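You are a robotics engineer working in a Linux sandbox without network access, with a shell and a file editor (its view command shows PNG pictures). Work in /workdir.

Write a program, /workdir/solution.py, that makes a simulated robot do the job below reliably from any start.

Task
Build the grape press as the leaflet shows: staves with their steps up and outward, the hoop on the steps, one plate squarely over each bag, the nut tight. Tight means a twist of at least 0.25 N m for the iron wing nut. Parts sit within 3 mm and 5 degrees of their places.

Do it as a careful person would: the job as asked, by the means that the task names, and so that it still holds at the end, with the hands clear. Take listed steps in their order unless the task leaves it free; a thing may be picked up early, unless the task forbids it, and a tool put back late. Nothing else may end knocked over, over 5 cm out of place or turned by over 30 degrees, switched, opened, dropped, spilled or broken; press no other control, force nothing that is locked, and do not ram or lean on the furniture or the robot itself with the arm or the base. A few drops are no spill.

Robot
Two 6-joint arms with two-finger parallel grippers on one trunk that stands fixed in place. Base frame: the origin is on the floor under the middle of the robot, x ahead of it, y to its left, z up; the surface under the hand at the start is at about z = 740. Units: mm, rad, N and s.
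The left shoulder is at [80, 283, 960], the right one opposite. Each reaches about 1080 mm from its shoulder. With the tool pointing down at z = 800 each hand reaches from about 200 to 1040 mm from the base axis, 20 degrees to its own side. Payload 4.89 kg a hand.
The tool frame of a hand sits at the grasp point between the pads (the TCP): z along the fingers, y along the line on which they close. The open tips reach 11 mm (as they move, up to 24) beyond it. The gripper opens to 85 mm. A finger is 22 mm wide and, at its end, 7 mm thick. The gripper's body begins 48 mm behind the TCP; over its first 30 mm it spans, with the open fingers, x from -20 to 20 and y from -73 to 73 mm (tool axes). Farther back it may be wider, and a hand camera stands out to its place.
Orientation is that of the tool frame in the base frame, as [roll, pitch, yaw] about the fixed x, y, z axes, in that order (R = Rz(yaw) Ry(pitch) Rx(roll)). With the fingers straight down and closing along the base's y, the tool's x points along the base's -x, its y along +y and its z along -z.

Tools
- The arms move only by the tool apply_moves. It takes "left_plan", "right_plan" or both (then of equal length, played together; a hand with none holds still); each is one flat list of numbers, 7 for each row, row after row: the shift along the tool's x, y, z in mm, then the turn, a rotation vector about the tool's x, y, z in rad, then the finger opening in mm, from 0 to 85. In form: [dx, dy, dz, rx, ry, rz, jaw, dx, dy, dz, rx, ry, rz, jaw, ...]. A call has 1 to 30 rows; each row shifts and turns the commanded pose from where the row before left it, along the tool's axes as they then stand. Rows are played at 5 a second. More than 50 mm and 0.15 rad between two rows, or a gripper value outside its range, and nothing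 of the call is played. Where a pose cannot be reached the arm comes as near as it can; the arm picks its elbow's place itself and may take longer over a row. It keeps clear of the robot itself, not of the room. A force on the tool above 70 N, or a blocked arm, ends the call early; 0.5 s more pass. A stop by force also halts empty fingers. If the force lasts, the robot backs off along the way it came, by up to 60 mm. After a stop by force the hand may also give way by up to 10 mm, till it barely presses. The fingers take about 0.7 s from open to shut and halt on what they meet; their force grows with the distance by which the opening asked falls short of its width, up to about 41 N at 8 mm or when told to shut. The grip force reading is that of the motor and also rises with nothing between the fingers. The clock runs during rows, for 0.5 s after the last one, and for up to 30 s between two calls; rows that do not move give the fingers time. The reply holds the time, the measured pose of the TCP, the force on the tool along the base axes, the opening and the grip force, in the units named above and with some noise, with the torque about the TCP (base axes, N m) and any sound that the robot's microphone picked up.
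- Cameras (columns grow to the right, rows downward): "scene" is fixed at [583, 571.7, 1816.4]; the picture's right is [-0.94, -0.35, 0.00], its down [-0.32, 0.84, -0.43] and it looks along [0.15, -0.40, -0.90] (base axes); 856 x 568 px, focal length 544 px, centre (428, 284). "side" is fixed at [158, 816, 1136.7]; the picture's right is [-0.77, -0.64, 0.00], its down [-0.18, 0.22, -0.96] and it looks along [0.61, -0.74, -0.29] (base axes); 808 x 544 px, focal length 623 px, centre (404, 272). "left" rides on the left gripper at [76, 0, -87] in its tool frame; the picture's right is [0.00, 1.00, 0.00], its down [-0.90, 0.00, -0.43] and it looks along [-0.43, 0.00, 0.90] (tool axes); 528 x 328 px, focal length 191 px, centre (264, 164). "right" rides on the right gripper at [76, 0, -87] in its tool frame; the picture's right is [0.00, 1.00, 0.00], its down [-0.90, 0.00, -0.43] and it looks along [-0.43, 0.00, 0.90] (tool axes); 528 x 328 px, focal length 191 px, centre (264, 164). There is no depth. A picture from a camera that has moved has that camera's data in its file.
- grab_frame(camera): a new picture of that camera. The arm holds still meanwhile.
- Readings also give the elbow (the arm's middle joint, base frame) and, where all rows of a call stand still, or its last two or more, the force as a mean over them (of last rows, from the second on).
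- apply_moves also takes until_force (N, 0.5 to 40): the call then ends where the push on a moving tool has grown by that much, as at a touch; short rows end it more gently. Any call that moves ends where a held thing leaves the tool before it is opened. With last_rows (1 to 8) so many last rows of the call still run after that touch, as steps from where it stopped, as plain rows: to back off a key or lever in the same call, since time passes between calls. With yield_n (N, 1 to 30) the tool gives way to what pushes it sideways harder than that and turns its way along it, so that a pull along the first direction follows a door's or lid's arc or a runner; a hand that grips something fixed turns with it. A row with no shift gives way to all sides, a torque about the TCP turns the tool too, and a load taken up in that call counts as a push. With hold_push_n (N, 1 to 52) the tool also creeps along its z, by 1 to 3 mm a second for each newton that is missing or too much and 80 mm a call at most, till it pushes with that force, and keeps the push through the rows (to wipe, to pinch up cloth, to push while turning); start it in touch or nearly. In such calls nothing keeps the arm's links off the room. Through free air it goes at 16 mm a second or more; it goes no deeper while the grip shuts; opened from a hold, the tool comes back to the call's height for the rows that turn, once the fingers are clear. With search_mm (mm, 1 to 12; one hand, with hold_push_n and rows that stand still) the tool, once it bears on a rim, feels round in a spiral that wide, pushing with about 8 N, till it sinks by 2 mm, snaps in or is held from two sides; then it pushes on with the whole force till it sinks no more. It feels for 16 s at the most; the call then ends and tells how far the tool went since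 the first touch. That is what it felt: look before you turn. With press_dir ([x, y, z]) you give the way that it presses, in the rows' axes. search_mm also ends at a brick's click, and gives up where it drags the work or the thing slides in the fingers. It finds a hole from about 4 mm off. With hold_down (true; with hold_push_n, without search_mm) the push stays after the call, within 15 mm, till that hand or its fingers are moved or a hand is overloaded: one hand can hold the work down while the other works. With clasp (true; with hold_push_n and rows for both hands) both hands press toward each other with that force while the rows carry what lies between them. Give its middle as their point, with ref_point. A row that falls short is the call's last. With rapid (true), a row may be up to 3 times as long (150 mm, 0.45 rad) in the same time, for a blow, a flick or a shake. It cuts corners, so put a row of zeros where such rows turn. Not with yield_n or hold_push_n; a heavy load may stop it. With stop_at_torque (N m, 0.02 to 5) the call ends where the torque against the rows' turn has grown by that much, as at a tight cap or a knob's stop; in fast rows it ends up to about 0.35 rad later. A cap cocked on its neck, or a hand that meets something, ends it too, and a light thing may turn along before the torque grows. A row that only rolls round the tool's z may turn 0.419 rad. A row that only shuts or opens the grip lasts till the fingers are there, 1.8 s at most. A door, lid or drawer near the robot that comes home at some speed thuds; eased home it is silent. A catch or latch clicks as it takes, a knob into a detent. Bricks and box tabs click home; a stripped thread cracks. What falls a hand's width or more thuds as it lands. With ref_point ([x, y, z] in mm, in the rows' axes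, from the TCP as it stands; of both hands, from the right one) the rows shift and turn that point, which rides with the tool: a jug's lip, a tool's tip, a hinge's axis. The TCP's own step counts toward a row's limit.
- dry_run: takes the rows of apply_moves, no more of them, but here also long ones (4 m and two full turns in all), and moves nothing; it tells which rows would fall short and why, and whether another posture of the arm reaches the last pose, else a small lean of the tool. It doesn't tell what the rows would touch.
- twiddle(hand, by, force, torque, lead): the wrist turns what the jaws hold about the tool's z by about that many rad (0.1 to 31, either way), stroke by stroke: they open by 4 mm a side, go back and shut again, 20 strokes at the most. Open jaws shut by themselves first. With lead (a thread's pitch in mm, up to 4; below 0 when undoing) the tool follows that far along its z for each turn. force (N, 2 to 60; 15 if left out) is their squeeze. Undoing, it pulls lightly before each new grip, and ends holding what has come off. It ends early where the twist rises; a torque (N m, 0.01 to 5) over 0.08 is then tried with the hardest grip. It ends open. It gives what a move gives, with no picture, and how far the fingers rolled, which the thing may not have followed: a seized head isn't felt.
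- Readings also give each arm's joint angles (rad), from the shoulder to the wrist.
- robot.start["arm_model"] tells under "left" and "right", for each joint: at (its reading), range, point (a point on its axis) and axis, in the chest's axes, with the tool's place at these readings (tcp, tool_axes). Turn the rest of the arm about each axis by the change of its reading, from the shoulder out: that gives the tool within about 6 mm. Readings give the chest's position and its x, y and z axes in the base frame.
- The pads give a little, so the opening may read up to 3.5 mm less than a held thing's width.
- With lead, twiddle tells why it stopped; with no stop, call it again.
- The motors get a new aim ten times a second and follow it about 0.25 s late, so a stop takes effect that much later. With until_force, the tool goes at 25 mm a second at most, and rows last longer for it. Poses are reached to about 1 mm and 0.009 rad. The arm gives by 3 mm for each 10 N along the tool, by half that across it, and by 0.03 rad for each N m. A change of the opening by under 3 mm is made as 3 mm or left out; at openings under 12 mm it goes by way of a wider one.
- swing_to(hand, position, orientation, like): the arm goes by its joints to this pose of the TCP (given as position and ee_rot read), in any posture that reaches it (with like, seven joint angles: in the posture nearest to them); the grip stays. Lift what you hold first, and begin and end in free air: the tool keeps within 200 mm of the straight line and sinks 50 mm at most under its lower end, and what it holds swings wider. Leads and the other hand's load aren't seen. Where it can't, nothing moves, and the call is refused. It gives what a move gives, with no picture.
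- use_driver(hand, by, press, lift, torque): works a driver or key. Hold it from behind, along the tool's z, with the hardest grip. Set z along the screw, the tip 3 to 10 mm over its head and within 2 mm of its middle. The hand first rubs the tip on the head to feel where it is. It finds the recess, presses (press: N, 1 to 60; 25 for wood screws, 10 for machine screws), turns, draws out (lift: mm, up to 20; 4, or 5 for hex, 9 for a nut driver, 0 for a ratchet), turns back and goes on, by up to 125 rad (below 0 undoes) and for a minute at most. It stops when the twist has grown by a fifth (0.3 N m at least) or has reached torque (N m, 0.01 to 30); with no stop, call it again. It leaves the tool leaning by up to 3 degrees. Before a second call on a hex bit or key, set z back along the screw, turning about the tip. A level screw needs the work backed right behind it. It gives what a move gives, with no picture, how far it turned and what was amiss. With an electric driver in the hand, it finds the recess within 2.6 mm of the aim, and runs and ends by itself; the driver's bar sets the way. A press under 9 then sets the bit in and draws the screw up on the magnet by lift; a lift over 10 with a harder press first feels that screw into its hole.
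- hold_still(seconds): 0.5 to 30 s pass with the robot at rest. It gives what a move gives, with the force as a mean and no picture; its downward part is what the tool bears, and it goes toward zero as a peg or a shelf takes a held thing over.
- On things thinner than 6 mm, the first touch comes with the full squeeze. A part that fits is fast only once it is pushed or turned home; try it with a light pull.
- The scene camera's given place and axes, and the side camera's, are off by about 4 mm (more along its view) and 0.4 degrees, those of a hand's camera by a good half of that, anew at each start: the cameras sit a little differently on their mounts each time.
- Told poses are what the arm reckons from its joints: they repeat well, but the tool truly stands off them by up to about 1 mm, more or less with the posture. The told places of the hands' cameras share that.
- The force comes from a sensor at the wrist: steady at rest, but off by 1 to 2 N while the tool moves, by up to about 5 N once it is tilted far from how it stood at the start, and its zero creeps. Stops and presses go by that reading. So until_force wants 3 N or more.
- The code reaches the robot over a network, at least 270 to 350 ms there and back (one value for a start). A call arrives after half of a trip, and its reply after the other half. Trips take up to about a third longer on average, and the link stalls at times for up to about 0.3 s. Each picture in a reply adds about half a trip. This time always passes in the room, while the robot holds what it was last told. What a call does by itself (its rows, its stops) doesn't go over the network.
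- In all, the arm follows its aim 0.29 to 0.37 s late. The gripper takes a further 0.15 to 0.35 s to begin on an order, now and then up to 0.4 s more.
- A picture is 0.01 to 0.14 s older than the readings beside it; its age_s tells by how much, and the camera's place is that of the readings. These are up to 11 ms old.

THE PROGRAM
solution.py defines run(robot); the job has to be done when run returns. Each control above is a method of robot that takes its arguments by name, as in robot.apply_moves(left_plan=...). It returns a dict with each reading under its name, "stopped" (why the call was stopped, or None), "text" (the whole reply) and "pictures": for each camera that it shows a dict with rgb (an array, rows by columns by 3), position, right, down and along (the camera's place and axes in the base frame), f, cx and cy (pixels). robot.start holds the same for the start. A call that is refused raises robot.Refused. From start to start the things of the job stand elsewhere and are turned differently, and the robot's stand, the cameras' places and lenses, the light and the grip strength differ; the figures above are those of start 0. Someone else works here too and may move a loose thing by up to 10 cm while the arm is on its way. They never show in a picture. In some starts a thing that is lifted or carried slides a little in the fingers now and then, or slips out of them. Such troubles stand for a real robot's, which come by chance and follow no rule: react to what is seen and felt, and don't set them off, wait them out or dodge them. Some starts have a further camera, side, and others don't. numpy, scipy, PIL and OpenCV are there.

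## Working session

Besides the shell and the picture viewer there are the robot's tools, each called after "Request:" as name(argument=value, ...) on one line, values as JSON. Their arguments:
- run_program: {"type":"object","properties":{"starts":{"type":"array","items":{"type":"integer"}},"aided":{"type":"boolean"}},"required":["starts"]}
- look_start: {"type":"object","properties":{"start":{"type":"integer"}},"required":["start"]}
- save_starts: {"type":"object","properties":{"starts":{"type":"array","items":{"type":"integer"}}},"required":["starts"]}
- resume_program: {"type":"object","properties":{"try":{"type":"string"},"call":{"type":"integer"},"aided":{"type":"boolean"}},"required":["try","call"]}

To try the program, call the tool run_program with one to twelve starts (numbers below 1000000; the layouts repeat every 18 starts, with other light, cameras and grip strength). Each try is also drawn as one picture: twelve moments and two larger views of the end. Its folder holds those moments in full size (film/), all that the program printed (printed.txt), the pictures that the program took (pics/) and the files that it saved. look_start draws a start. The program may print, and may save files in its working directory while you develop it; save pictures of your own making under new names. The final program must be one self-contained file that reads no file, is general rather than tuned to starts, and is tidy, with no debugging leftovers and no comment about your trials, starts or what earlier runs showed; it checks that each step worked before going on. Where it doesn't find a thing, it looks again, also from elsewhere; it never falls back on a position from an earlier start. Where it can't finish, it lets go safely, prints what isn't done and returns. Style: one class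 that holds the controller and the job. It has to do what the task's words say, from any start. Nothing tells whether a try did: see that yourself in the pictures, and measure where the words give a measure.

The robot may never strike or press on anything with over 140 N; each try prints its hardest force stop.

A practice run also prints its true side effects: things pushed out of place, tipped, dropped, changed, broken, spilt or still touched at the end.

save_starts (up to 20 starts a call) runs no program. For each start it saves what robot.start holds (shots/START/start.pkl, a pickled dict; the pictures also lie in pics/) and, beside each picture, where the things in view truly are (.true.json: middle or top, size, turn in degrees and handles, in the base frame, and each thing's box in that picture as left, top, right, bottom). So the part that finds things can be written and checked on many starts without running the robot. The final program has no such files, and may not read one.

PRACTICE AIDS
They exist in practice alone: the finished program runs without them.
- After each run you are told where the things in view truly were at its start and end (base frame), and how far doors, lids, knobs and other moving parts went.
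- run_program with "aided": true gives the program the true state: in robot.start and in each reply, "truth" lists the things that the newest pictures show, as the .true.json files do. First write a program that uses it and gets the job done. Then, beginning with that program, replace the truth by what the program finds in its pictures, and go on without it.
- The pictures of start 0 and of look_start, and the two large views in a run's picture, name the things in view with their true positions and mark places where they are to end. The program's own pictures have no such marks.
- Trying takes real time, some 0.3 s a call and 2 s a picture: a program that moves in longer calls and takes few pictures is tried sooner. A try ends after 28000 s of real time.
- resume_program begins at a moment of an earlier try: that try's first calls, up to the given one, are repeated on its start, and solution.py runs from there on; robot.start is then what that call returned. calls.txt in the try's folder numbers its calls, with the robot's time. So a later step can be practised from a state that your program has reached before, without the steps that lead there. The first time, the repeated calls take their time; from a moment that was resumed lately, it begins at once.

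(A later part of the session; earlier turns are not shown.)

```bash
cd /workdir && sed -n 1,370p src/e_job.py
```

```text
# ---------------------------------------------------------------- the job

# Where a hand looks from: ahead of the press, to its own side, over the table, and its yaw.
SURVEY_POSES = ((-60, 430, 370, 0), (-10, 190, 370, 0), (-60, 0, 235, 1.0), (-60, 0, 235, -1.7),
                (-60, 0, 235, -2.95), (-60, 0, 150, -0.3))
SWEEP_POSES = ((-100, 400, 270, 0), (60, 430, 300, 0), (60, 200, 300, 0), (-100, 180, 270, 0))


class PressBuilder:
    """Drives the two arms and builds the press; a step that fails raises RuntimeError."""

    def __init__(self, robot):
        self.robot, self.reading = robot, dict(robot.start)
        self.arm_error = dict.fromkeys(HANDS, np.eye(4))
        self.aim = {hand: self.tool(hand) for hand in HANDS}
        self.jaw = dict.fromkeys(HANDS, 85)
        self.camera_error, self.table = {}, None
        self.mount = {hand: inv(self.tool(hand)) @ make_view(robot.start["pictures"][hand]).told
                      for hand in HANDS}
        self.things, self.press, self.places, self.shaken = [], None, [], False
        self.move, self.load = None, None
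        self.troubles, self.chance = (RuntimeError, ValueError, robot.Refused), np.random.default_rng(0)

    # ------------------------------------------------------------ moving

    def tool(self, hand):
        turn = Rotation.from_euler("xyz", self.reading[hand + "_ee_rot"])
        return self.arm_error[hand] @ frame(self.reading[hand + "_position"], turn.as_rotvec())

    def play(self, hand, poses, **options):
        """Moves through the poses, a row each; tells why it stopped early, if it did."""
        for first in range(0, len(poses), 30):
            rows = []
            for pose in poses[first:first + 30]:
                step = inv(self.aim[hand]) @ pose
                rows += [*step[:3, 3], *turn_of(step), self.jaw[hand]]
                self.aim[hand] = pose
            plan = {hand + "_plan": [float(value) for value in rows]}
            self.reading.update(self.robot.apply_moves(**plan, **options))
            stopped = self.reading["stopped"]
            if stopped or "hold_push_n" in options:
                self.resume(hand)
            if self.load:
                self.check_load(stopped)
            if stopped:
                return stopped
        return None

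    def check_load(self, stopped):
        load = self.load
        load.thing.pose = self.tool(load.hand) @ load.offset
        width = self.reading[load.hand + "_gripper_width"]
        if width < 1 or "left the tool" in (stopped or ""):
            self.load = None
            fall = hover(load.thing, relief(self.others(load.thing)))
            load.thing.pose = lifted(load.thing.pose, -max(fall, 0))
            raise RuntimeError(f"the {load.thing.kind} slipped out of the fingers")
        if abs(width - load.held_width) > 2.5:
            load.held_width = width
            raise RuntimeError(f"the {load.thing.kind} shifted in the fingers")

    def beyond_table(self, points):
        """How far the points lie outside the part of the table that things stood on."""
        return (points[..., :2] @ self.table[:, :2].T + self.table[:, 2]).max(axis=-1)

    def resume(self, hand):
        """Brings the tracked aim, which rows only shift, in line with where the hand rests."""
        off = inv(self.aim[hand]) @ self.tool(hand)
        shift, turn = off[:3, 3], turn_of(off)
        self.aim[hand] = self.aim[hand] @ frame(shift * (1 if norm(shift) > 1.2 else 0.5),
                                                turn * (1 if norm(turn) > 0.014 else 0.2))

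    def line(self, hand, goal, speed=20.0, **options):
        """Moves straight to the goal, by at most speed mm a row."""
        start = self.aim[hand]
        distance, angle = gap(start, goal)
        count = int(max(distance / speed, angle / 0.1) * 1.4) + 1
        shares = np.arange(1, count + 1) / count
        shares -= 0.06 * np.sin(2 * PI * shares)
        return self.play(hand, [blend(start, goal, share) for share in shares] + [goal], **options)

    def set_jaw(self, hand, opening):
        self.jaw[hand] = opening
        self.play(hand, [self.aim[hand]])
        return self.reading[hand + "_gripper_width"]

    def others(self, *left_out):
        return [thing for thing in self.things if all(thing is not other for other in left_out)]

    def known(self, *left_out):
        return [thing for thing in self.others(*left_out) if not thing.lost]

    def travel(self, hand, goal):
        """Goes to the goal on a clear way, with what the hand holds."""
        load = self.load if self.load and self.load.hand == hand else None
        cloud = gripper(load.width if load else self.jaw[hand]).cloud
        if load:
            sunk = inv(goal) @ lifted(goal, -PARTS[load.thing.kind].sag) @ load.offset
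            held = thinned(load.thing.shape.cloud, 4)
            cloud = np.vstack([cloud, apply(load.offset, held[::2]), apply(sunk, held)])

        def risk(tools):
            if not load:
                return np.zeros(1)
            middles = (tools @ load.offset)[:, :3] @ (*load.thing.shape.middle, 1)
            return ((1 + 3 * ramp(self.beyond_table(middles), -60, 20))
                    * ramp(middles[:, 2] - TABLE, 40, 240))

        layers = relief(self.others(load.thing) if load else self.things)
        legs = route(hand, self.aim[hand], goal, layers, cloud, risk)
        if legs is None:
            raise RuntimeError("there is no clear way for the arm")
        for leg in legs:
            poses = paced(hand, leg, 36 if load else 45)
            stopped = self.play(hand, poses + poses[-1:] * (leg is legs[-1]))
            if stopped:
                raise RuntimeError(f"the arm was stopped: {stopped}")
        self.resume(hand)

    def park(self, hand):
        rest = pointing_down((430, 480 * SIDE[hand], TABLE + 370))
        if gap(self.aim[hand], rest)[0] > 5:
            self.travel(hand, rest)

    # ------------------------------------------------------------ looking

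    def view_of(self, camera, picture):
        """A picture with its camera's true place, and with the robot masked out."""
        view = make_view(picture)
        view.camera = camera
        for hand in HANDS:
            solids = gripper(int(np.clip(self.reading[hand + "_gripper_width"], 0, 85))).solids
            tool = self.tool(hand)
            if hand == camera:
                view.tool, view.told = tool, tool @ self.mount[hand]
                view.pose = view.told @ self.camera_error.get(hand, np.eye(4))
                mask_out(view, view.free, [apply(tool, solid) for solid in solids[:12]],
                         2 if hand in self.camera_error else 5)
            else:
                balls = postures(hand, joints_for(hand, [tool])[0])[1][0]
                mask_out(view, view.free, [apply(tool, solid) for solid in solids]
                         + [ball + 68 * BALL for ball in balls], 3)
        return view

    def look(self, camera):
        return self.view_of(camera, self.robot.grab_frame(camera=camera)["pictures"][camera])

    def look_from(self, hand, pose):
        self.park(HANDS[hand == "left"])
        self.travel(hand, pose)
        return self.look(hand)

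    def sweep(self, turn):
        """Views of the whole table by both hands, which are turned by that angle."""
        layers, views = relief(self.things), []
        for hand in HANDS:
            side, self.jaw[hand] = SIDE[hand], 85
            poses = [pointing_down(self.press.pose[:3, 3] + (ahead, aside * side, height), turn * side)
                     for ahead, aside, height, _ in SWEEP_POSES]
            views += [self.look_from(hand, pose) for pose, margin
                      in zip(poses, tool_room(hand, np.array(poses), layers, gripper(85).cloud))
                      if margin >= 20]
        self.park("right")
        return views + [self.look("scene")]

    def look_round(self, spot, turn):
        """Views of a spot from up to four sides, by the hand that sees it best."""
        layers, plans = relief(self.things), []
        around = spot + 30 * BALL[BALL[:, 2] > -0.3]
        for hand in HANDS:
            merit, poses = 0.1 * (SIDE[hand] * spot[1] > 0), []
            for side in circle(4) + turn:
                leans, aways, offs = box((-0.3, -0.1, 0.1, 0.35), (150, 210), (0, -0.5, 0.5)).T
                tools = np.array([pointing_down(spot, side + off) @ frame(turn=(0, lean, 0))
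                                  @ frame((36, 0, -away)) for lean, away, off in zip(leans, aways, offs)])
                merits = 0.5 - leans / 2 - aways / 600 - np.abs(offs) / 5
                fine = np.flatnonzero((tool_room(hand, tools, layers, gripper(85).cloud) >= 32)
                                      & (tools[:, 2, 3] > spot[2] + 120))
                for index in fine:
                    eye = (tools[index] @ self.mount[hand])[:3, 3]
                    merits[index] += in_sight(eye, around, self.things).mean()
                if len(fine):
                    merit += merits[fine].max()
                    poses.append(tools[fine[merits[fine].argmax()]])
            poses.sort(key=lambda pose: joints_for(hand, [pose])[0][0, 5])
            plans.append((merit, hand, poses))
        _, hand, poses = max(plans, key=lambda plan: plan[0])
        self.jaw[hand] = 85
        return [self.look_from(hand, pose) for pose in poses]

    def missing(self, kind):
        return PARTS[kind].count - sum(thing.kind == kind for thing in self.things)

    def bounds(self):
        middle = self.press.pose[:2, 3]
        return middle - (230, 640), middle + (520, 640)

    def find(self, kind, views):
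        """Adds the missing things of a kind that the views show."""
        part, found = PARTS[kind], []
        rest = [unexplained(view, self.things) for view in views]
        for score, pose in search(rest, model(kind), np.eye(4), part.cuts, *self.bounds(), part.yaws,
                                  part.count + 2):
            hand = "left" if pose[1, 3] > self.press.pose[1, 3] else "right"
            near = [view for view in views if view.camera == hand]
            for turn in (0, PI) if kind == "rack" and score > 0.5 else (0,):
                group = [make_thing(kind, pose @ yawed(turn))]
                for slot in range(6) if kind == "rack" and score > 0.5 else ():
                    group.append(make_thing(
                        "stave", group[0].pose @ frame(((slot - 2.5) * RACK_PITCH, 0, RACK_FLOOR))))
                    group[-1].rack = group[0]
                play = (8, 8, 0, 0, 0, 0.15 * (len(part.yaws) > 1))
                found.append((score + fit_pose(near, group, self.things, play).share, group))
        print("find", kind, [round(m, 2) for m, _ in sorted(found, key=lambda item: -item[0])])  #D
        for merit, group in sorted(found, key=lambda item: -item[0]):
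            if merit > part.merit and self.missing(kind) and all(
                    gap(group[0].pose, thing.pose)[0] > 30 for thing in self.things):
                self.things += group

    def survey(self):
        """Finds the press, calibrates both hand cameras on it, and finds all other things."""
        views = [self.view_of(*item) for item in self.robot.start["pictures"].items()]
        _, pose = search(views, model("rim"), np.eye(4), [57], (450, -350), (1050, 350), [0])[0]
        middle = pose[:3, 3]
        fixed = [make_thing("press", pose), make_thing("spindle", pose)]
        clutter = make_thing("clutter", pose)
        self.press, self.things = fixed[0], fixed + [clutter]
        views = [view for view in views if view.camera not in HANDS]
        for hand in HANDS:
            side = SIDE[hand]
            poses = [pointing_down(middle + (ahead, aside * side, height), yaw * side)
                     for ahead, aside, height, yaw in SURVEY_POSES]
            own = [self.look_from(hand, pose) for pose in poses]
            before = self.press.pose
            pose = search(own, model("rim"), np.eye(4), [57], middle[:2] - 150,
                          middle[:2] + 150, [0])[0][1]
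            for thing in fixed:
                thing.pose = pose
            self.camera_error[hand] = calibrate(own, fixed)
            fit = fit_pose(own, fixed, [], [0] * 6, reaches=[1.5])
            print("calibrated", hand, round(fit.share, 2), self.press.pose[:2, 3], yaw_of(self.press.pose), self.camera_error[hand][:3, 3])  #D
            if fit.share < 0.4:
                raise RuntimeError("the press is not to be made out")
            if hand != HANDS[0]:
                # Both arms must agree on where the press is.
                self.arm_error[hand] = error = frame((before - self.press.pose)[:3, 3])
                self.aim[hand] = error @ self.aim[hand]
                for item in own + fixed:
                    item.pose = error @ item.pose
            views += own
        self.park("right")
        views.append(self.look("scene"))
        for turn in (0.5, -0.5, None):
            self.things = self.others(clutter)
            for kind in filter(self.missing, (kind for kind in PARTS if PARTS[kind].count)):
                self.find(kind, views)
            if turn is None or not any(self.missing(kind) > 0 for kind in PARTS):
                break
            self.things.append(clutter)
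            views = self.sweep(turn)
        unseen = [kind for kind in ("rack", *ORDER) if self.missing(kind) > 0]
        if unseen:
            raise RuntimeError(f"no {unseen[0]} is to be seen")
        feet = np.vstack([apply(thing.pose, thing.shape.cloud)[:, :2] for thing in self.things])
        self.table = ConvexHull(feet).equations
        self.places = [Record(kind=kind, goals=[self.press.pose @ goal for goal in goals])
                       for kind in ORDER for goals in places(kind)]
        for place in self.places:
            place.releases = [lifted(goal, HOOP_SLIDE * (place.kind == "hoop")) for goal in place.goals]

    def with_staves(self, rack):
        return [rack] + [thing for thing in self.things if thing.rack is rack]

    def confirm(self, view, thing):
        """Corrects a resting thing's pose from a close view; tells whether it is there."""
        group, views, play = [thing], [view], (3, 3, 0, 0, 0, 0.06 * (thing.kind != "block"))
        if thing.rack:
            group = self.with_staves(thing.rack)
        if tilt_of(thing.pose) > 0.01:
            views, play = thing.views + views, (2, 2, 2, 0.04, 0.04, 0.04)
        before = [member.pose for member in group]
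        tries = [(np.eye(4), play, FINE, 0.03), (np.eye(4), play, WIDE, 0)]
        tries += [(frame(3.5 * yawed(angle)[:3, 0]), play, FINE, 0) for angle in circle(4)]
        best_fit(views, group, self.known(*group), tries)
        fit = fit_pose([view], [thing], self.known(thing), [0] * 6, reaches=[1.5])
        print("confirm", thing.kind, round(fit.share, 2), round(fit.merit, 2), round(fit.seen), np.round(gap(before[0], group[0].pose), 3))  #D
        if fit.share < 0.45:
            for member, pose in zip(group, before):
                member.pose = pose
        return fit.share >= 0.45

    def identify(self, thing, views, guesses):
        """Fits the thing from each guess of (score, pose); keeps the best and tells its share."""
        def doubt():
            return 0.3 * (hover(thing, layers) > 6) + 0.2 * overlaps(thing, others)

        others, play = self.known(thing), (4, 4, 4, 0.1, 0.1, 0.1)
        layers = relief(others)
        tries = [(pose @ inv(thing.pose), play, NEAR, score / 3) for score, pose in guesses]
        fit = best_fit(views, [thing], others, tries, doubt=doubt)
        for f, (score, _) in sorted(zip(fit.fits, guesses), key=lambda f: -f[0].merit)[:4]: print("   guess", np.round([score, f.share, f.merit, f.seen], 2), apply(f.poses[0], thing.shape.middle).round(1), f.poses[0][:3, 2], f.poses[0][:3, 0])  #D
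        middle, back = thing.pose @ frame(thing.shape.middle), inv(thing.pose)
        flips = [about(middle, turn=turn) for turn in (np.zeros(3), *PI * np.eye(3))]
        tries = [(flip @ about(middle, turn=(0, 0, roll)), play, NEAR, 0) for flip in flips
                 for roll in (0, -0.7, 0.7)] + [(np.eye(4), play, FINE, 0.01)]
        tries += [(pose @ back, (4, 4, 0, 0, 0, 0.1), WIDE, 0.05)
                  for flip in flips for pose in lying_poses(thing, flip @ thing.pose)]
        fit = best_fit(views, [thing], others, tries, doubt=doubt)
        print("   flips", " ".join(f"{f.merit * 100:.0f}" for f in fit.fits))  #D
        if thing.kind in ("bag", "hoop") and thing.pose[2, 2] < 0:
            middle = frame(thing.shape.middle * (0, 0, 1))
            thing.pose = thing.pose @ middle @ frame(turn=(PI, 0, 0)) @ inv(middle)
        if tilt_of(thing.pose) < 0.05:
            level = frame(middle_of(thing)) @ yawed(yaw_of(thing.pose)) @ frame(-thing.shape.middle)
            thing.pose = grounded(thing.shape, level) if level[2, 3] < TABLE + 3 else level
        return fit.share

    def follow_rack(self, rack, views):
        """Finds a rack again, with the staves in it, where it may have been moved."""
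        group, part, play = self.with_staves(rack), PARTS["rack"], (8, 8, 0, 0, 0, 0.15)
        rest = [unexplained(view, self.known(*group)) for view in views]
        found = search(rest, rack.shape, np.eye(4), part.cuts, rack.pose[:2, 3] - 280,
                       rack.pose[:2, 3] + 280, part.yaws, 2)
        tries = [(pose @ yawed(turn) @ inv(rack.pose), play, WIDE, 0)
                 for _, pose in found for turn in (0, PI)]
        best_fit(views, group, self.known(*group), tries + [(np.eye(4), play, FINE, 0.03)])

    def locate(self, thing):
        """Finds a thing again, however it lies: round where it was, and all over the table."""
        def ground(points):
            return np.where(self.beyond_table(points) < 150, layers[0][map_cells(points)], 0)

        expected = thing.pose
        for attempt, turn in enumerate(np.arange(4) * 0.6 + self.chance.uniform(-0.4, 0.4)):
            layers, thing.pose = relief(self.known()), expected
            if attempt % 2:
                views, (low, high) = self.sweep(turn - 1), self.bounds()
                self.identify(thing, views, hunt(views, thing.shape, self.known(), (*low, TABLE),
                                                 (*high, TABLE + 130), 4.0, ground))
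            spot = middle_of(thing)
            spot[2] = min(layers[2][map_cells(spot)] + 10, TABLE + 130)
            views = self.look_round(spot, turn)
            if thing.rack:
                self.follow_rack(thing.rack, views)
                expected, spot, thing.rack = thing.pose, middle_of(thing), None
                layers = relief(self.known())
            hints = [thing.pose] + [goal for place in self.open_places(thing.kind)
                                    for goal in place.goals[:2] if gap(goal, thing.pose)[0] < 60]
            low, high = (*(spot[:2] - 180), TABLE), (*(spot[:2] + 180), TABLE + 220)
            guesses = hunt(views, thing.shape, self.known(), low, high, 2.5, ground)
            share = self.identify(thing, views, guesses + [(0.5, pose) for pose in hints])
            print("locate", thing.kind, round(share, 2), middle_of(thing), thing.pose[:3, 2], thing.pose[:3, 0], "spot", spot, "hover", round(hover(thing, layers), 1))  #D
            if share > 0.5:
                if norm((middle_of(thing) - spot)[:2]) < 110:
                    thing.views, thing.lost, thing.astray = views, False, True
                    self.note_place(thing, 2.2)
                    return
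                expected = thing.pose
        thing.pose = expected
        raise RuntimeError(f"the {thing.kind} is nowhere to be seen")

    def review(self):
        """Looks whether the staves in the press still stand as they should."""
        staves = [thing for thing in self.things if thing.kind == "stave" and thing.place]
        views = staves and self.look_round(self.press.pose[:3, 3] + (0, 0, 100), PI / 4)
        for stave in staves:
            goal = stave.pose
            tries = [(np.eye(4), (0.5, 0.5, 0.3, 0.005, 0.01, 0.01), FINE, 0.08)]
```

```bash
cd /workdir && sed -n 371,740p src/e_job.py
```

```text
            tries += [(about(goal, (0, 0, 3), (aside, out, 0)), (2, 2, 2, 0.05, 0.05, 0.05), NEAR, 0)
                      for aside in (-0.1, 0, 0.1) for out in (-0.12, 0, 0.1, 0.2, 0.35)]
            fit = best_fit(views, [stave], self.known(stave), tries, goal)
            print("review", round(fit.share, 2), round(fit.seen), np.round([fit.fits[0].share, fit.fits[0].merit, fit.merit], 2), np.round(gap(goal, stave.pose), 3))  #D
            if fit.share > 0.35 and sits_at(stave, goal, 3.0):
                stave.pose = goal
            else:
                stave.place, stave.lost = None, True
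        self.shaken = False

    # ------------------------------------------------------------ picking and placing

    def free_spots(self, thing, layers):
        """Spots on the table with room for the thing, those near it and the press first."""
        middle, outline = self.press.pose[:3, 3], thing.shape.cloud - thing.shape.middle
        reach = max(norm(outline[:, :2], axis=1).max(), 30)
        spots = middle + box(range(-200, 301, 20), range(-560, 561, 20), [0])
        disc = lathe([(radius, 32) for radius in np.linspace(0, reach, 6)], circle(16))
        inside = self.beyond_table(spots) < -reach - 25
        spots = spots[inside & (room(layers, spots[:, None] + disc) >= 32)]
        spots = spots[np.argsort(norm(spots - middle, axis=1) + norm(spots - (450, 0, TABLE), axis=1)
                                 + 2 * norm(spots - middle_of(thing), axis=1))]
        chosen = []
        for spot in spots:
            if all(norm(spot - other) > 70 for other in chosen):
                chosen.append(spot)
        return chosen[:12] + [apply(thing.home, thing.shape.middle * (1, 1, 0))]

    def relay(self, thing, families, layers):
        """A move to a spot on the table from which the thing's place is easier to reach, or None.

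        The thing is set upright or, where no grip turns it that far, let go at a tilt.
        """
        best, spots = None, self.free_spots(thing, layers)
        goals = self.open_places(thing.kind)[0].releases
        for tilt in (0, 0.5, 1.0):
            if best:
                break
            for count, spot in enumerate(spots):
                if best and best.cost < 50 and count >= 3:
                    break
                for yaw, axis in itertools.product(circle(12), circle(4 if tilt else 1)):
                    rest = (frame(spot, (0, 0, yaw + yaw_of(thing.home)))
                            @ frame(turn=tilt * yawed(axis)[:3, 0]))
                    rest = grounded(thing.shape, rest @ frame(-thing.shape.middle))
                    under = layers[2][map_cells(apply(rest, thing.shape.cloud))]
                    first = under.max() < TABLE + 7 and transfer(families, thing, thing.pose,
                                                                 [rest], layers)
                    if first and not tilt and (not best or first.cost < best.cost):
                        second = transfer(takings(grips(thing.kind), thing, rest, layers), thing,
                                          rest, goals, layers)
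                        first.cost += second.cost if second else 50
                    if first and (not best or first.cost < best.cost):
                        best = first
        return best

    def choose(self, place):
        """The next move towards filling a place: parts that are in its way come off first."""
        later = ORDER[ORDER.index(place.kind) + 1:]
        in_way = [thing for thing in self.things if thing.kind in later and thing.pose[2, 3] > TABLE + FLOOR
                  and norm((middle_of(thing) - self.press.pose[:3, 3])[:2]) < 110]
        loose = [thing for thing in self.things if thing.kind == place.kind and not thing.place]
        loose.sort(key=lambda thing: (not thing.astray, gap(thing.pose, place.goals[0])[0]))
        if in_way:
            loose = [max(in_way, key=lambda thing: middle_of(thing)[2])]
            loose[0].place = None
        for batch in [[thing] for thing in loose if thing.astray] or [loose]:
            moves = []
            for thing in () if in_way else batch:
                if len(moves) < 3 and tilt_of(thing.pose) < 0.35:
                    layers = relief(self.others(thing))
                    move = transfer(takings(grips(thing.kind), thing, thing.pose, layers), thing,
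                                    thing.pose, place.releases, layers)
                    if move:
                        move.final = True
                        moves.append(move)
            if moves:
                return min(moves, key=lambda move: move.cost)
            for thing in batch:
                layers = relief(self.others(thing))
                families = takings(grips(thing.kind) + spare_grips(thing.kind), thing, thing.pose, layers)
                move = families and self.relay(thing, families, layers)
                if move:
                    return move
        loose[0].lost = True
        raise RuntimeError(f"no grip takes the {loose[0].kind} any further")

    def hoist(self):
        """Lifts the load straight up till it hangs free."""
        hand, thing = self.load.hand, self.load.thing
        rise = headroom(thing, thing.pose, relief(self.others(thing)))
        self.line(hand, lifted(self.aim[hand], LIFT), 10)
        if rise > LIFT + 2:
            self.line(hand, lifted(self.aim[hand], rise - LIFT))

    def pick(self, move):
        hand, thing, back = move.hand, move.thing, frame((0, 0, -BACK_OFF))
        self.jaw[hand] = min(move.opening + SPARE, 85)
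        if not self.confirm(self.look_from(hand, thing.pose @ move.grip @ back), thing):
            raise RuntimeError(f"the {thing.kind} is not where it was")
        tool = thing.pose @ move.grip
        self.line(hand, tool @ back @ frame((0, 0, 8)))
        self.move = move
        if self.line(hand, tool, until_force=8):
            raise RuntimeError(f"the fingers met something on the way to the {thing.kind}")
        move.held_width = self.set_jaw(hand, 0)
        if not max(move.width - 5, 1) < move.held_width < move.width + (3 if move.final else 6):
            raise RuntimeError(f"the fingers did not close on the {thing.kind}")
        move.offset = inv(self.tool(hand)) @ thing.pose
        move.offset[1, 3] = inv(move.grip)[1, 3]
        self.load, thing.rack, thing.views, thing.astray = move, None, [], True
        self.hoist()

    def inspect_load(self, view):
        """Corrects how the held thing sits between the pads; tells whether it was made out."""
        load = self.load
        thing = load.thing
        thing.pose = taken = view.tool @ load.offset
        pads = view.tool @ frame((0, 0, finger_tip(load.width) - 8))
        firm, slack = (0.4, 0.4, 0.6, 0.0005, 0.01, 0.002), (3, 0.4, 3, 0.02, 0.08, 0.04)
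        tries = [(frame((0, 0, -drop)), firm, FINE, 0.04 * (drop == 0)) for drop in range(0, 18, 3)]
        # The camera looks along a held stave, and tells little of it.
        trust, turns = (0.6, ()) if thing.kind == "stave" else (1, np.arange(-8, 9) * 0.08)
        tries += [(about(pads, (0, 0, drop), (0, turn, 0)), slack, NEAR, -0.06)
                  for turn in turns for drop in (0, 6)]
        fit = best_fit([view], [thing], self.known(thing), tries, pads)
        d = inv(pads) @ thing.pose @ inv(load.offset) @ inv(view.tool) @ pads  #D
        print("inspect", thing.kind, round(fit.share, 2), round(fit.seen), d[:3, 3], np.degrees(turn_of(d)), " ".join(f"{q.merit*100:.0f}" for q in fit.fits[:6]), round(max(q.merit for q in fit.fits[-7:]), 2))  #D
        if fit.share > 0.4:
            seen = inv(pads) @ blend(taken, thing.pose, trust) @ inv(taken) @ pads
            seen[1, 3] = 0
            load.offset = inv(view.tool) @ pads @ seen @ inv(pads) @ taken
        thing.pose = view.tool @ load.offset
        return fit.share > 0.4 * trust ** 2

    def press_shift(self, view):
        """How far the press is seen to stand from where it is known to be."""
        group = [make_thing(thing.kind, thing.pose) for thing in self.things[:2]]
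        fit_pose([view], group, self.things[2:], (0.15, 0.15, 0, 0, 0, 0), reaches=(2.5, 1.5))
        return group[0].pose @ inv(self.press.pose)

    def seat(self):
        """Carries the held part over its place in the press and lowers it into it."""
        load = self.load
        hand, kind = load.hand, load.thing.kind
        short = HOOP_SLIDE if kind == "hoop" else 0
        for _ in range(4):
            over = lifted(load.goal, load.rise) @ inv(load.offset)
            if not joints_for(hand, [over, lifted(over, -load.rise)])[1].all():
                break
            if gap(self.aim[hand], over)[0] > 4 or gap(self.aim[hand], over)[1] > 0.05:
                self.travel(hand, over)
            view, before = self.look(hand), load.offset
            if not self.inspect_load(view):
                raise RuntimeError(f"the {kind} has slid in the fingers")
            if gap(before, load.offset)[1] > 0.06:
                continue
            goal = self.press_shift(view) @ load.goal
            tool = goal @ inv(load.offset)
            self.line(hand, lifted(tool, 14 if short else load.rise - 2), 30)
            miss = frame((goal - self.tool(hand) @ load.offset)[:3, 3] * (0.7, 0.7, 0))
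            self.play(hand, [miss @ self.aim[hand]])
            self.line(hand, miss @ lifted(tool, 0 if short else -10),
                      until_force=13 if kind == "stave" else 8)
            height = (self.tool(hand) - tool)[2, 3]
            print("seat height", round(height, 2), "end", (inv(goal) @ self.tool(hand) @ load.offset)[:3, 3])  #D
            if height < 5:
                load.thing.pose = lifted(goal, -short)
                return
            self.line(hand, lifted(tool, load.rise))
            if short:
                break
        raise RuntimeError(f"the {kind} does not go into its place")

    def set_down(self):
        """Carries the held thing over its spot on the table and lowers it till it stands."""
        load = self.load
        tool = load.goal @ inv(load.offset)
        self.travel(load.hand, lifted(tool, load.rise))
        self.line(load.hand, lifted(tool, -10), until_force=5)
        load.thing.pose = load.goal

    def release(self):
        """Opens the hand that is at a thing, and takes it clear."""
        move, self.move, self.load = self.move, None, None
        hand, layers = move.hand, relief(self.others(move.thing))
        self.set_jaw(hand, max(move.opening, self.jaw[hand]))
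        ways = [self.aim[hand] @ frame((0, 0, -BACK_OFF)), lifted(self.aim[hand], BACK_OFF),
                self.aim[hand] @ frame((0, 0, -BACK_OFF / 2))]
        margins = tool_room(hand, np.array(ways), layers, gripper(self.jaw[hand]).cloud)
        self.line(hand, ways[np.minimum(margins, 2).argmax()])

    def unload(self):
        """Frees the hand after a step went wrong; what it still holds goes onto the table."""
        load = self.load
        if load:
            layers = relief(self.others(load.thing))
            if headroom(load.thing, load.thing.pose, layers, 0) > 5:
                self.hoist()
            self.inspect_load(self.look(load.hand))
            held = Record(hand=load.hand, width=load.width, opening=load.opening,
                          poses=np.array([inv(load.offset)]), costs=np.zeros(1))
            way = self.relay(load.thing, [held], layers)
            if not way:
                raise RuntimeError(f"there is no place to put the {load.thing.kind} down")
            load.goal, load.rise = way.goal, way.rise + 20
            self.set_down()
        self.release()

    def carry_out(self, move):
        """Makes a move; the thing counts as lost till it is seen where it was meant to go."""
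        thing = move.thing
        print("MOVE", thing.kind, move.hand, thing.pose[:3, 3], move.goal[:3, 3], "w", move.width, "grip", move.grip[:3, 3], move.grip[:3, 2], "cam", move.grip[:3, 0], "cost", round(move.cost, 2), round(move.rise), move.final)  #D
        thing.lost, last = True, len(self.open_places("stave")) == 1
        self.pick(move)
        if move.final:
            self.seat()
        else:
            self.set_down()
        self.release()
        self.shaken = last or thing.kind == "hoop"
        if self.confirm(self.look(move.hand), thing):
            thing.lost = move.final and not self.note_place(thing, 1.8)

    def open_places(self, *kinds):
        return [place for place in self.places if place.kind in kinds
                and all(thing.place is not place for thing in self.things)]

    def note_place(self, thing, tolerance):
        """Tells whether a part sits in an open place, and notes it."""
        for place in self.open_places(thing.kind):
            for goal in place.goals:
                if sits_at(thing, goal, tolerance):
                    thing.place = place
                    if thing.kind == "stave":
                        thing.pose = goal
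                    return True
        return False

    def assemble(self):
        """Fills the places in their order, and mends what goes wrong on the way."""
        fewest, patience = np.inf, 0
        while True:
            left = self.open_places(*ORDER)
            if len(left) < fewest:
                fewest, patience = len(left), 30
            patience -= 1
            if patience < 0:
                raise RuntimeError("the work makes no headway")
            lost = [thing for thing in self.things if thing.lost]
            try:
                if self.move:
                    self.shaken = True
                    self.unload()
                elif lost:
                    self.locate(max(lost, key=lambda thing: ORDER.index(thing.kind)))
                elif self.shaken and self.open_places("stave", "hoop", "plate")[1:]:
                    self.review()
                elif left:
                    self.carry_out(self.choose(left[0]))
                else:
                    return
            except self.troubles as trouble:
                print(f"Trying again, as {trouble}.")
                patience -= 1

    # ------------------------------------------------------------ the nut

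    def screw(self, hand, angle, step, **options):
        """Turns the hand by the angle, by at most step a row, and follows the thread."""
        parts = np.linspace(0, angle, int(angle / step) + 2)[1:]
        self.play(hand, [self.aim[hand] @ frame((0, 0, PITCH * part / (2 * PI)), (0, 0, part))
                         for part in parts], **options)

    def stroke(self, hand, nut, tool):
        """Grips the nut and turns it by up to half a turn; tells the twist that it reached."""
        def spin():
            return joints_for(hand, [self.aim[hand]])[0][0, 5]

        def twist():
            return self.reading[hand + "_wrist_torque"][2] - at_rest

        self.line(hand, lifted(tool, 30))
        self.move = Record(hand=hand, thing=nut, opening=42)
        if self.line(hand, tool, until_force=6):
            raise RuntimeError("the fingers met something on the way to the nut")
        at_rest = self.reading[hand + "_wrist_torque"][2]
        if not 27 < self.set_jaw(hand, 0) < 35:
            raise RuntimeError("the fingers did not close on the nut")
        offset, height = inv(self.tool(hand)) @ nut.pose, nut.pose[2, 3] - TABLE
        if height > NUT_LOOSE - 1.5:
            self.line(hand, lifted(tool, -1.5))
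        end = max(spin() - PI, -SPIN_LIMIT)
        step, limit = (0.4, 0.3) if height > NUT_TIGHT + 2.5 else (0.11, 0.15)
        self.screw(hand, spin() - end, step, stop_at_torque=limit)
        print("twist", round(twist(), 2), "spin", round(spin(), 2))  #D
        while spin() > end + 0.02 and twist() < TWIST:
            self.screw(hand, min(0.07, spin() - end), 0.04)
            print("twist", round(twist(), 2), "spin", round(spin(), 2))  #D
        turned = self.tool(hand) @ offset
        nut.pose = frame((*nut.pose[:2, 3], turned[2, 3]), (0, 0, yaw_of(turned)))
        return twist()

    def tighten(self, nut):
        """Turns the nut down the spindle till it is tight on the block."""
        grip = pointing_down((0, 0, 7 + finger_tip(32)), PI / 2)
        over = pointing_down(self.press.pose[:3, 3] + (0, 0, NUT_LOOSE + 80))
        hand = max(HANDS, key=lambda hand: joints_for(hand, [over])[0][0, 2])
        nut.pose = frame((*self.press.pose[:2, 3], nut.pose[2, 3]), (0, 0, yaw_of(nut.pose)))

        def wound_back():
            tools = [nut.pose @ yawed(turn) @ grip for turn in (0, PI)]
            joints, fine = joints_for(hand, tools)
            return tools[np.where(fine, joints[:, 5], -PI).argmax()]

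        twist = 0.0
        for _ in range(26):
            self.jaw[hand] = 42
            view = self.look_from(hand, lifted(wound_back(), 38))
            tries = [(about(nut.pose, turn=(0, 0, turn)), (0, 0, 2, 0, 0, 0.2), NEAR, 0)
                     for turn in circle(20)[:10]]
            fit = best_fit([view], [nut], self.others(nut), tries, nut.pose)
            print("nut", round(fit.share, 2), round(nut.pose[2, 3] - TABLE, 2), round(np.degrees(yaw_of(nut.pose))))  #D
            if twist >= TWIST and nut.pose[2, 3] < TABLE + NUT_TIGHT + 2:
                return
            try:
                if gap(self.aim[hand], wound_back())[1] > 0.3:
                    self.travel(hand, lifted(wound_back(), 38))
                twist = self.stroke(hand, nut, wound_back())
            except self.troubles as trouble:
                print(f"Trying again, as {trouble}.")
            if self.move:
                self.release()
        raise RuntimeError("the nut is not tight")

    # ------------------------------------------------------------ the whole job

    def withdraw(self):
        """Puts down what a hand still holds, and takes both hands clear."""
        with suppress(*self.troubles):
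            if self.load:
                self.unload()
        with suppress(*self.troubles):
            if self.load:
                hand = self.load.hand
                self.line(hand, lifted(self.aim[hand], TABLE - self.aim[hand][2, 3]), until_force=5)
        with suppress(*self.troubles):
            if self.move:
                self.release()
        for hand in HANDS:
            with suppress(*self.troubles):
                self.park(hand)

    def build(self):
        try:
            self.survey()
            self.assemble()
            self.tighten(next(thing for thing in self.things if thing.kind == "nut"))
            print("The press is built and the nut is tight.")
        except self.troubles as trouble:
            left = Counter(place.kind for place in self.open_places(*ORDER))
            print(f"Stopped, as {trouble}. Not done:",
                  *(f"placing {count} x {kind}," for kind, count in left.items()),
                  "tightening the nut." if self.places else "the whole job.")
        self.withdraw()


def run(robot):
    PressBuilder(robot).build()
```

```bash
cd /workdir && awk '/^#6[0-9] /{p=1} /^#18[0-9] /{p=0} p' runs/023_start11/printed.txt | grep -v '^   guess\|^   flips' | cut -c1-200 | head -150
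```

```text
#60 t162 r n1 [759.7 -74.9 856.2] F [0.0, -0.5, -1.1] w 42.8 43.6   
#61 t164 r n4 [759.4 -74.4 826.5] F [0.1, -0.2, -0.8] w 42.8 43.2 {'until_force': 8} stopped in row 3 (right hand): the force on the tool changed by as much as was asked; the commanded pose now lies o
seat height 0.9 end [ 0.14 -0.33  1.02]
#62 t166 r n1 [759.5 -74.5 826.7] F [0.1, -0.1, 0.7] w 52.1 0.0   left_mean force: [0.33, -0.24, -0.5] | right_mean force: [0.13, -0.22, 0.17]
#63 t168 r n5 [760.1 -85.5 875.6] F [-0.1, 0.1, 0.4] w 52.1 0.1   
#64 grab_frame right
confirm bag 0.8 0.8 94 [0.37 0.01]
off place bag [0.51 0.29 0.  ] 0.7
==== STEP stave after call 64
MOVE stave right [ 877.49 -242.    746.  ] [874.1  -70.12 785.  ] w 8 grip [ -3.    -4.94 105.52] [ 0.    0.21 -0.98] cam [-0.   -0.98 -0.21] cost 0.72 33 True
#65 t172 r n10 [ 878.4 -227.2  900.2] F [0.4, 0.4, 0.3] w 23.2 0.1   
#66 grab_frame right
confirm stave 0.84 0.87 109 [0.62 0.  ]
#67 t174 r n2 [ 879.1 -228.   893.2] F [-0.1, 0.1, 0.4] w 23.2 0.0   
#68 t177 r n4 [ 879.9 -236.2  852. ] F [0.2, 0.3, 0.5] w 23.2 0.0 {'until_force': 8}  
#69 t178 r n1 [ 879.8 -236.2  851.9] F [0.1, 0.5, 0.5] w 8.1 43.8   left_mean force: [-0.4, -0.33, -0.24] | right_mean force: [0.15, 0.54, 0.58]
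#70 t181 r n6 [ 879.9 -236.3  883.4] F [0.6, 0.1, -0.2] w 8.1 43.9   
#71 t182 r n2 [ 879.7 -236.3  886.3] F [0.3, -0.1, -0.3] w 8.1 44.1   
#72 t184 r n3 [ 879.7 -236.4  915.8] F [0.2, 0.0, -0.4] w 8.1 43.7   
#73 t190 r n29 [864.5 -87.7 991.5] F [0.4, -0.7, -0.4] w 8.1 43.7   
#74 t193 r n7 [869.  -74.  923.3] F [-0.1, -0.4, 0.4] w 8.1 43.3   
#75 grab_frame right
inspect stave 0.22 97 [ 2.97  0.53 14.59] [-0.   -0.07  0.01] 18 15 22 20 27 27 0.27
#76 t194 r n2 [868.5 -73.5 921.2] F [0.0, -0.5, 0.5] w 8.1 43.5   
#77 t196 r n1 [868.5 -73.6 921.2] F [0.3, -0.6, 0.1] w 8.1 43.2   
#78 t197 r n4 [869.3 -74.3 916.5] F [0.2, -0.7, 1.6] w 8.1 44.2 {'until_force': 13} stopped in row 2 (right hand): the force on the tool changed by as much as was asked; the commanded pose now lies on
seat height 25.6 end [ 1.17 -0.64 25.6 ]
#79 t199 r n2 [867.9 -72.7 923.7] F [0.4, -0.4, 0.0] w 8.1 43.8   
#80 grab_frame right
inspect stave 0.17 96 [ 2.35  0.35 11.61] [-0.   -0.09  0.01] 18 11 16 20 23 20 0.23
#81 t200 r n2 [868.2 -72.7 921.4] F [0.1, -0.3, 0.2] w 8.1 43.9   
#82 t202 r n1 [867.9 -74.1 921.5] F [-0.1, -0.3, -0.1] w 8.1 43.8   
#83 t203 r n4 [868.4 -74.4 916.4] F [0.7, -1.1, 1.8] w 8.1 43.8 {'until_force': 13} stopped in row 2 (right hand): the force on the tool changed by as much as was asked; the commanded pose now lies on
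seat height 25.5 end [ 0.24 -0.86 25.49]
#84 t205 r n2 [868.6 -72.9 922.7] F [0.7, -0.7, 0.3] w 8.1 43.6   
#85 grab_frame right
inspect stave 0.14 96 [ 2.27  0.25 11.59] [-0.   -0.23  0.01] 15 11 14 17 19 15 0.19
Trying again, as the stave has slid in the fingers.
#86 grab_frame right
inspect stave 0.1 96 [ 2.24  0.15 11.57] [ 0.   -0.27  0.  ] 13 9 9 16 18 13 0.18
#87 t208 r n5 [868.3 -73.4 983.4] F [0.2, -0.6, -0.1] w 7.1 43.6   
#88 t212 r n12 [ 717.5  176.1 1033.8] F [-0.1, -0.5, 0.4] w 7.1 43.9   
#89 t214 r n9 [716.3 205.1 897. ] F [-0.1, -0.7, 0.5] w 7.1 44.0   
#90 t217 r n6 [716.7 205.  857.4] F [-0.3, -0.4, 1.5] w 7.1 43.8 {'until_force': 5} stopped in row 4 (right hand): the force on the tool changed by as much as was asked; the commanded pose now lies on
#91 t219 r n1 [716.6 205.  857.4] F [-0.7, 0.0, 0.4] w 16.7 0.1   left_mean force: [0.38, -0.28, -0.05] | right_mean force: [-0.5, -0.14, 0.83]
#92 t221 r n5 [716.9 194.6 906.5] F [0.1, -0.7, 0.2] w 16.7 0.1   
==== LOCATE stave after call 92
#93 t227 r n26 [ 429.2 -479.9 1111.3] F [0.2, 0.5, 0.3] w 16.7 0.1   
#94 t234 l n28 [799.3 218.  889.1] F [0.4, -0.2, -0.5] w 85.2 0.1   
#95 grab_frame left
#96 t238 l n17 [711.5 288.1 887.8] F [1.7, -0.6, 1.6] w 85.2 0.0   
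#97 grab_frame left
#98 t243 l n17 [642.1 201.6 887.7] F [0.6, -0.3, 0.5] w 85.2 0.0   
#99 grab_frame left
#100 t248 l n18 [729.1 131.2 887.8] F [-1.8, 0.2, -1.1] w 85.2 0.1   
#101 grab_frame left
locate stave 0.96 [747.02 211.95 747.  ] [ 1.    0.03 -0.  ] [-0.  0. -1.] spot [720.19 209.63 755.3 ] hover -0.8
==== STEP stave after call 101
MOVE stave left [697.04 210.52 747.  ] [720.19 209.63 740.  ] w 28 grip [-22.15   0.    60.79] [ 0.87  0.   -0.5 ] cam [-0.5   0.   -0.87] cost 3.67 32 False
#102 t258 l n20 [743.6 224.2 913.2] F [0.3, -0.2, 0.1] w 43.1 0.1   
#103 t261 l n8 [782.3 213.5 812.7] F [-0.2, 0.0, 0.2] w 43.1 0.1   
#104 grab_frame left
confirm stave 0.8 0.8 128 [0.61 0.01]
#105 t263 l n2 [778.9 213.2 805.7] F [0.0, -0.2, -0.1] w 43.1 0.0   
#106 t265 l n4 [757.7 212.4 769.1] F [0.6, -0.3, -0.6] w 43.1 0.1 {'until_force': 8}  
#107 t268 l n1 [757.7 212.4 769.3] F [0.8, -0.6, 0.1] w 28.8 44.2   left_mean force: [0.65, -0.42, -0.22] | right_mean force: [0.21, -0.28, 0.44]
#108 t270 l n6 [757.3 212.6 800.7] F [0.4, 0.1, -0.6] w 28.8 43.4   
#109 t274 l n7 [719.  224.4 901. ] F [0.5, -0.5, -0.4] w 28.8 43.3   
#110 t278 l n19 [699.8 220.4 932.9] F [3.4, -2.5, 4.2] w 28.8 44.1   
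#111 t281 l n8 [700.3 220.5 832.6] F [2.7, -2.7, 4.7] w 28.8 43.8   
#112 t284 l n4 [700.  220.  801.1] F [3.3, -2.6, 6.0] w 28.8 44.0 {'until_force': 5} stopped in row 3 (left hand): the force on the tool changed by as much as was asked; the commanded pose now lies on
#113 t285 l n1 [700.  220.  801.1] F [2.9, -2.6, 5.2] w 37.5 0.1   left_mean force: [2.99, -2.41, 5.17] | right_mean force: [-0.12, -0.19, 0.22]
#114 t287 l n5 [661.1 239.7 825.7] F [2.5, -2.5, 4.4] w 37.5 0.1   
#115 grab_frame left
confirm stave 0.82 0.82 128 [0.89 0.  ]
==== STEP stave after call 115
MOVE stave right [721.04 209.91 740.  ] [874.1  -70.12 785.  ] w 8 grip [ -3.    -4.94 105.52] [ 0.    0.21 -0.98] cam [-0.   -0.98 -0.21] cost 0.69 33 True
#116 t292 l n18 [ 429.6  479.9 1109.8] F [0.5, -0.2, 0.1] w 37.5 0.0   
#117 t298 r n26 [711.2 197.2 893.3] F [-0.2, -0.6, 0.7] w 22.9 0.1   
#118 grab_frame right
confirm stave 0.87 0.88 127 [1.5  0.01]
#119 t300 r n2 [709.7 199.  886.2] F [-0.2, -0.4, 0.5] w 22.9 0.1   
#120 t303 r n4 [713.  207.  845.4] F [-0.1, -0.2, 0.5] w 22.9 0.0 {'until_force': 8}  
#121 t305 r n1 [713.  206.9 845.4] F [0.0, -0.2, 0.5] w 8.1 44.2   left_mean force: [0.12, 0.18, 0.2] | right_mean force: [-0.13, -0.2, 0.38]
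#122 t307 r n6 [713.  207.1 877.7] F [0.2, -0.6, -0.1] w 8.1 43.5   
#123 t310 r n8 [ 700.8  180.8 1014.7] F [-0.2, -0.2, -0.4] w 8.1 43.6   
#124 t313 r n12 [868.2 -73.8 983.8] F [-0.3, -0.2, 0.5] w 8.1 43.9   
#125 t315 r n6 [868.  -73.5 923.2] F [-0.1, -0.1, 0.6] w 8.1 43.5   
#126 grab_frame right
inspect stave 0.85 87 [-0.02  0.45  0.1 ] [ 0.   -0.03 -0.  ] 88 81 74 68 66 62 0.88
#127 t317 r n2 [868.6 -73.2 921. ] F [-0.5, -0.4, 0.4] w 8.1 43.7   
#128 t318 r n1 [868.6 -73.2 921.1] F [-0.2, -0.6, 0.5] w 8.1 43.5   
#129 t321 r n4 [868.6 -74.  890.3] F [0.5, -0.3, 1.9] w 8.1 44.0 {'until_force': 13} stopped in row 4 (right hand): the force on the tool changed by as much as was asked; the commanded pose now lies o
seat height -0.16 end [ 0.02 -0.39 -0.17]
#130 t323 r n1 [868.5 -74.  890.3] F [0.2, 0.0, 0.9] w 16.7 0.0   left_mean force: [-0.11, -0.03, 0.21] | right_mean force: [0.25, -0.28, 0.99]
#131 t324 r n5 [865.7 -84.1 938.9] F [0.0, -0.2, -0.1] w 16.7 0.0   
#132 grab_frame right
confirm stave 0.82 0.85 120 [1.07 0.  ]
off place stave [-1.05 -0.22  0.  ] 0.1
==== STEP stave after call 132
MOVE stave left [854.08 107.62 746.  ] [874.07 -30.52 785.  ] w 8 grip [ -3.     4.94 105.52] [ 0.   -0.21 -0.98] cam [-0.    0.98 -0.21] cost 0.99 33 True
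#133 t331 r n21 [ 428.4 -479.4 1110. ] F [0.3, 0.3, 0.8] w 16.7 0.1   
#134 t336 l n22 [856.1  90.8 901.5] F [-1.1, -0.6, -0.5] w 22.9 0.0   
#135 grab_frame left
confirm stave 0.87 0.88 109 [0.58 0.  ]
#136 t339 l n2 [857.2  94.7 892.3] F [-1.2, 0.2, -0.5] w 22.9 0.1   
#137 t341 l n4 [856.7 103.  851.3] F [-0.5, -0.5, -0.6] w 22.9 0.0 {'until_force': 8}  
#138 t343 l n1 [856.6 103.  851.2] F [-1.0, -0.7, -0.6] w 8.1 44.2   left_mean force: [-0.94, -0.48, -0.61] | right_mean force: [0.39, -0.25, 0.41]
#139 t345 l n6 [857.  102.9 883.2] F [-0.8, -0.1, -0.9] w 8.1 44.1   
#140 t346 l n2 [856.8 103.2 886.4] F [-1.0, -0.3, -0.8] w 8.1 44.2   
#141 t349 l n5 [856.7 102.6 946.3] F [-0.9, -0.5, -1.6] w 8.1 43.8   
#142 t356 l n30 [867.7   0.4 924.1] F [0.3, 0.1, 0.5] w 8.1 43.6   
#143 t359 l n13 [869.7 -26.8 922.6] F [0.6, -0.5, 1.1] w 8.1 43.2   
#144 grab_frame left
inspect stave 0.44 89 [-0.01 -0.67  0.06] [ 0.01 -0.01 -0.05] 51 48 50 50 51 49 0.51
#145 t361 l n2 [869.8 -26.7 921.1] F [0.6, -0.4, 1.3] w 8.1 43.6   
#146 t362 l n1 [869.9 -26.7 921.1] F [1.1, -0.4, 0.9] w 8.1 43.9   
#147 t364 l n4 [870.4 -25.9 900.5] F [0.9, -0.4, 2.4] w 8.1 43.6 {'until_force': 13} stopped in row 3 (left hand): the force on the tool changed by as much as was asked; the commanded pose now lies on
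seat height 10.26 end [ 1.07  0.08 10.29]
#148 t366 l n3 [868.8 -26.7 922.2] F [1.3, -0.5, 1.1] w 8.1 43.1   
#149 grab_frame left
inspect stave 0.46 96 [ 2.08 -0.54 11.54] [ 0.   -0.37 -0.03] 44 42 43 46 47 43 0.47
#150 t368 l n2 [869.6 -25.8 927.4] F [0.4, -0.2, 1.0] w 8.1 43.8   
#151 t369 l n1 [869.1 -25.1 927.5] F [0.7, -0.3, 1.4] w 8.1 43.8   
#152 t371 l n4 [869.2 -25.  914.9] F [1.0, 0.0, 1.0] w 8.1 43.7 {'until_force': 13} stopped in row 2 (left hand): the force on the tool changed by as much as was asked; the commanded pose now lies on 
seat height 17.62 end [ 0.98  0.15 17.7 ]
#153 t372 l n3 [869.4 -26.8 929.6] F [0.6, 0.1, 0.5] w 8.1 43.9   
#154 grab_frame left
inspect stave 0.38 95 [ 0.79 -0.73  3.21] [ 0.    0.36 -0.04] 32 39 33 28 23 19 0.39
#155 t374 l n2 [869.6 -26.7 928. ] F [0.5, -0.4, 0.8] w 8.1 43.9   
#156 t375 l n1 [870.2 -26.  927.9] F [0.9, -0.4, 0.7] w 8.1 43.9   
#157 t377 l n4 [870.3 -25.9 915.3] F [0.5, -0.5, 2.3] w 8.1 43.7 {'until_force': 13} stopped in row 2 (left hand): the force on the tool changed by as much as was asked; the commanded pose now lies on
seat height 18.02 end [-0.42  0.14 17.99]
#158 t379 l n3 [869.6 -26.9 929. ] F [0.5, 0.2, 0.0] w 8.1 43.8   
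#159 grab_frame left
inspect stave 0.22 92 [-0.13 -0.84 -0.04] [ 0.   -0.25 -0.03] 27 25 20 19 16 16 0.27
#160 t381 l n2 [870.2 -27.  927. ] F [0.4, -0.5, 1.0] w 8.1 43.5   
#161 t382 l n1 [871.  -26.1 926.9] F [0.8, -0.2, 0.8] w 8.1 43.9   
#162 t384 l n4 [871.3 -25.7 915.2] F [1.0, 0.6, 3.3] w 8.1 44.0 {'until_force': 13} stopped in row 2 (left hand): the force on the tool changed by as much as was asked; the commanded pose now lies on 
seat height 17.92 end [ 0.55  0.61 17.87]
#163 t385 l n3 [869.1 -26.9 929.3] F [1.0, -0.3, 0.5] w 8.1 44.2   
Trying again, as the stave does not go into its place.
#164 grab_frame left
inspect stave 0.21 93 [-0.03 -0.63 -0.02] [ 0.    0.07 -0.02] 27 22 23 20 16 17 0.27
#165 t389 l n5 [869.8  18.  944.8] F [0.8, -0.3, 0.8] w 8.1 44.2   
#166 t392 l n11 [746.1 243.4 921. ] F [1.0, -0.3, 1.1] w 8.1 43.8   
#167 t394 l n5 [714.  211.9 906.2] F [1.1, 0.3, 0.8] w 8.1 43.2   
#168 t397 l n6 [715.1 212.2 856.1] F [1.0, -0.3, 2.3] w 8.1 43.6 {'until_force': 5} stopped in row 5 (left hand): the force on the tool changed by as much as was asked; the commanded pose now lies on 
#169 t399 l n1 [715.1 212.2 856.1] F [0.9, -0.6, 0.9] w 16.7 0.1   left_mean force: [0.91, -0.42, 1.22] | right_mean force: [0.16, -0.03, 0.24]
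#170 t400 l n5 [710.4 221.  905. ] F [1.3, -0.4, 0.8] w 16.7 0.0   
```

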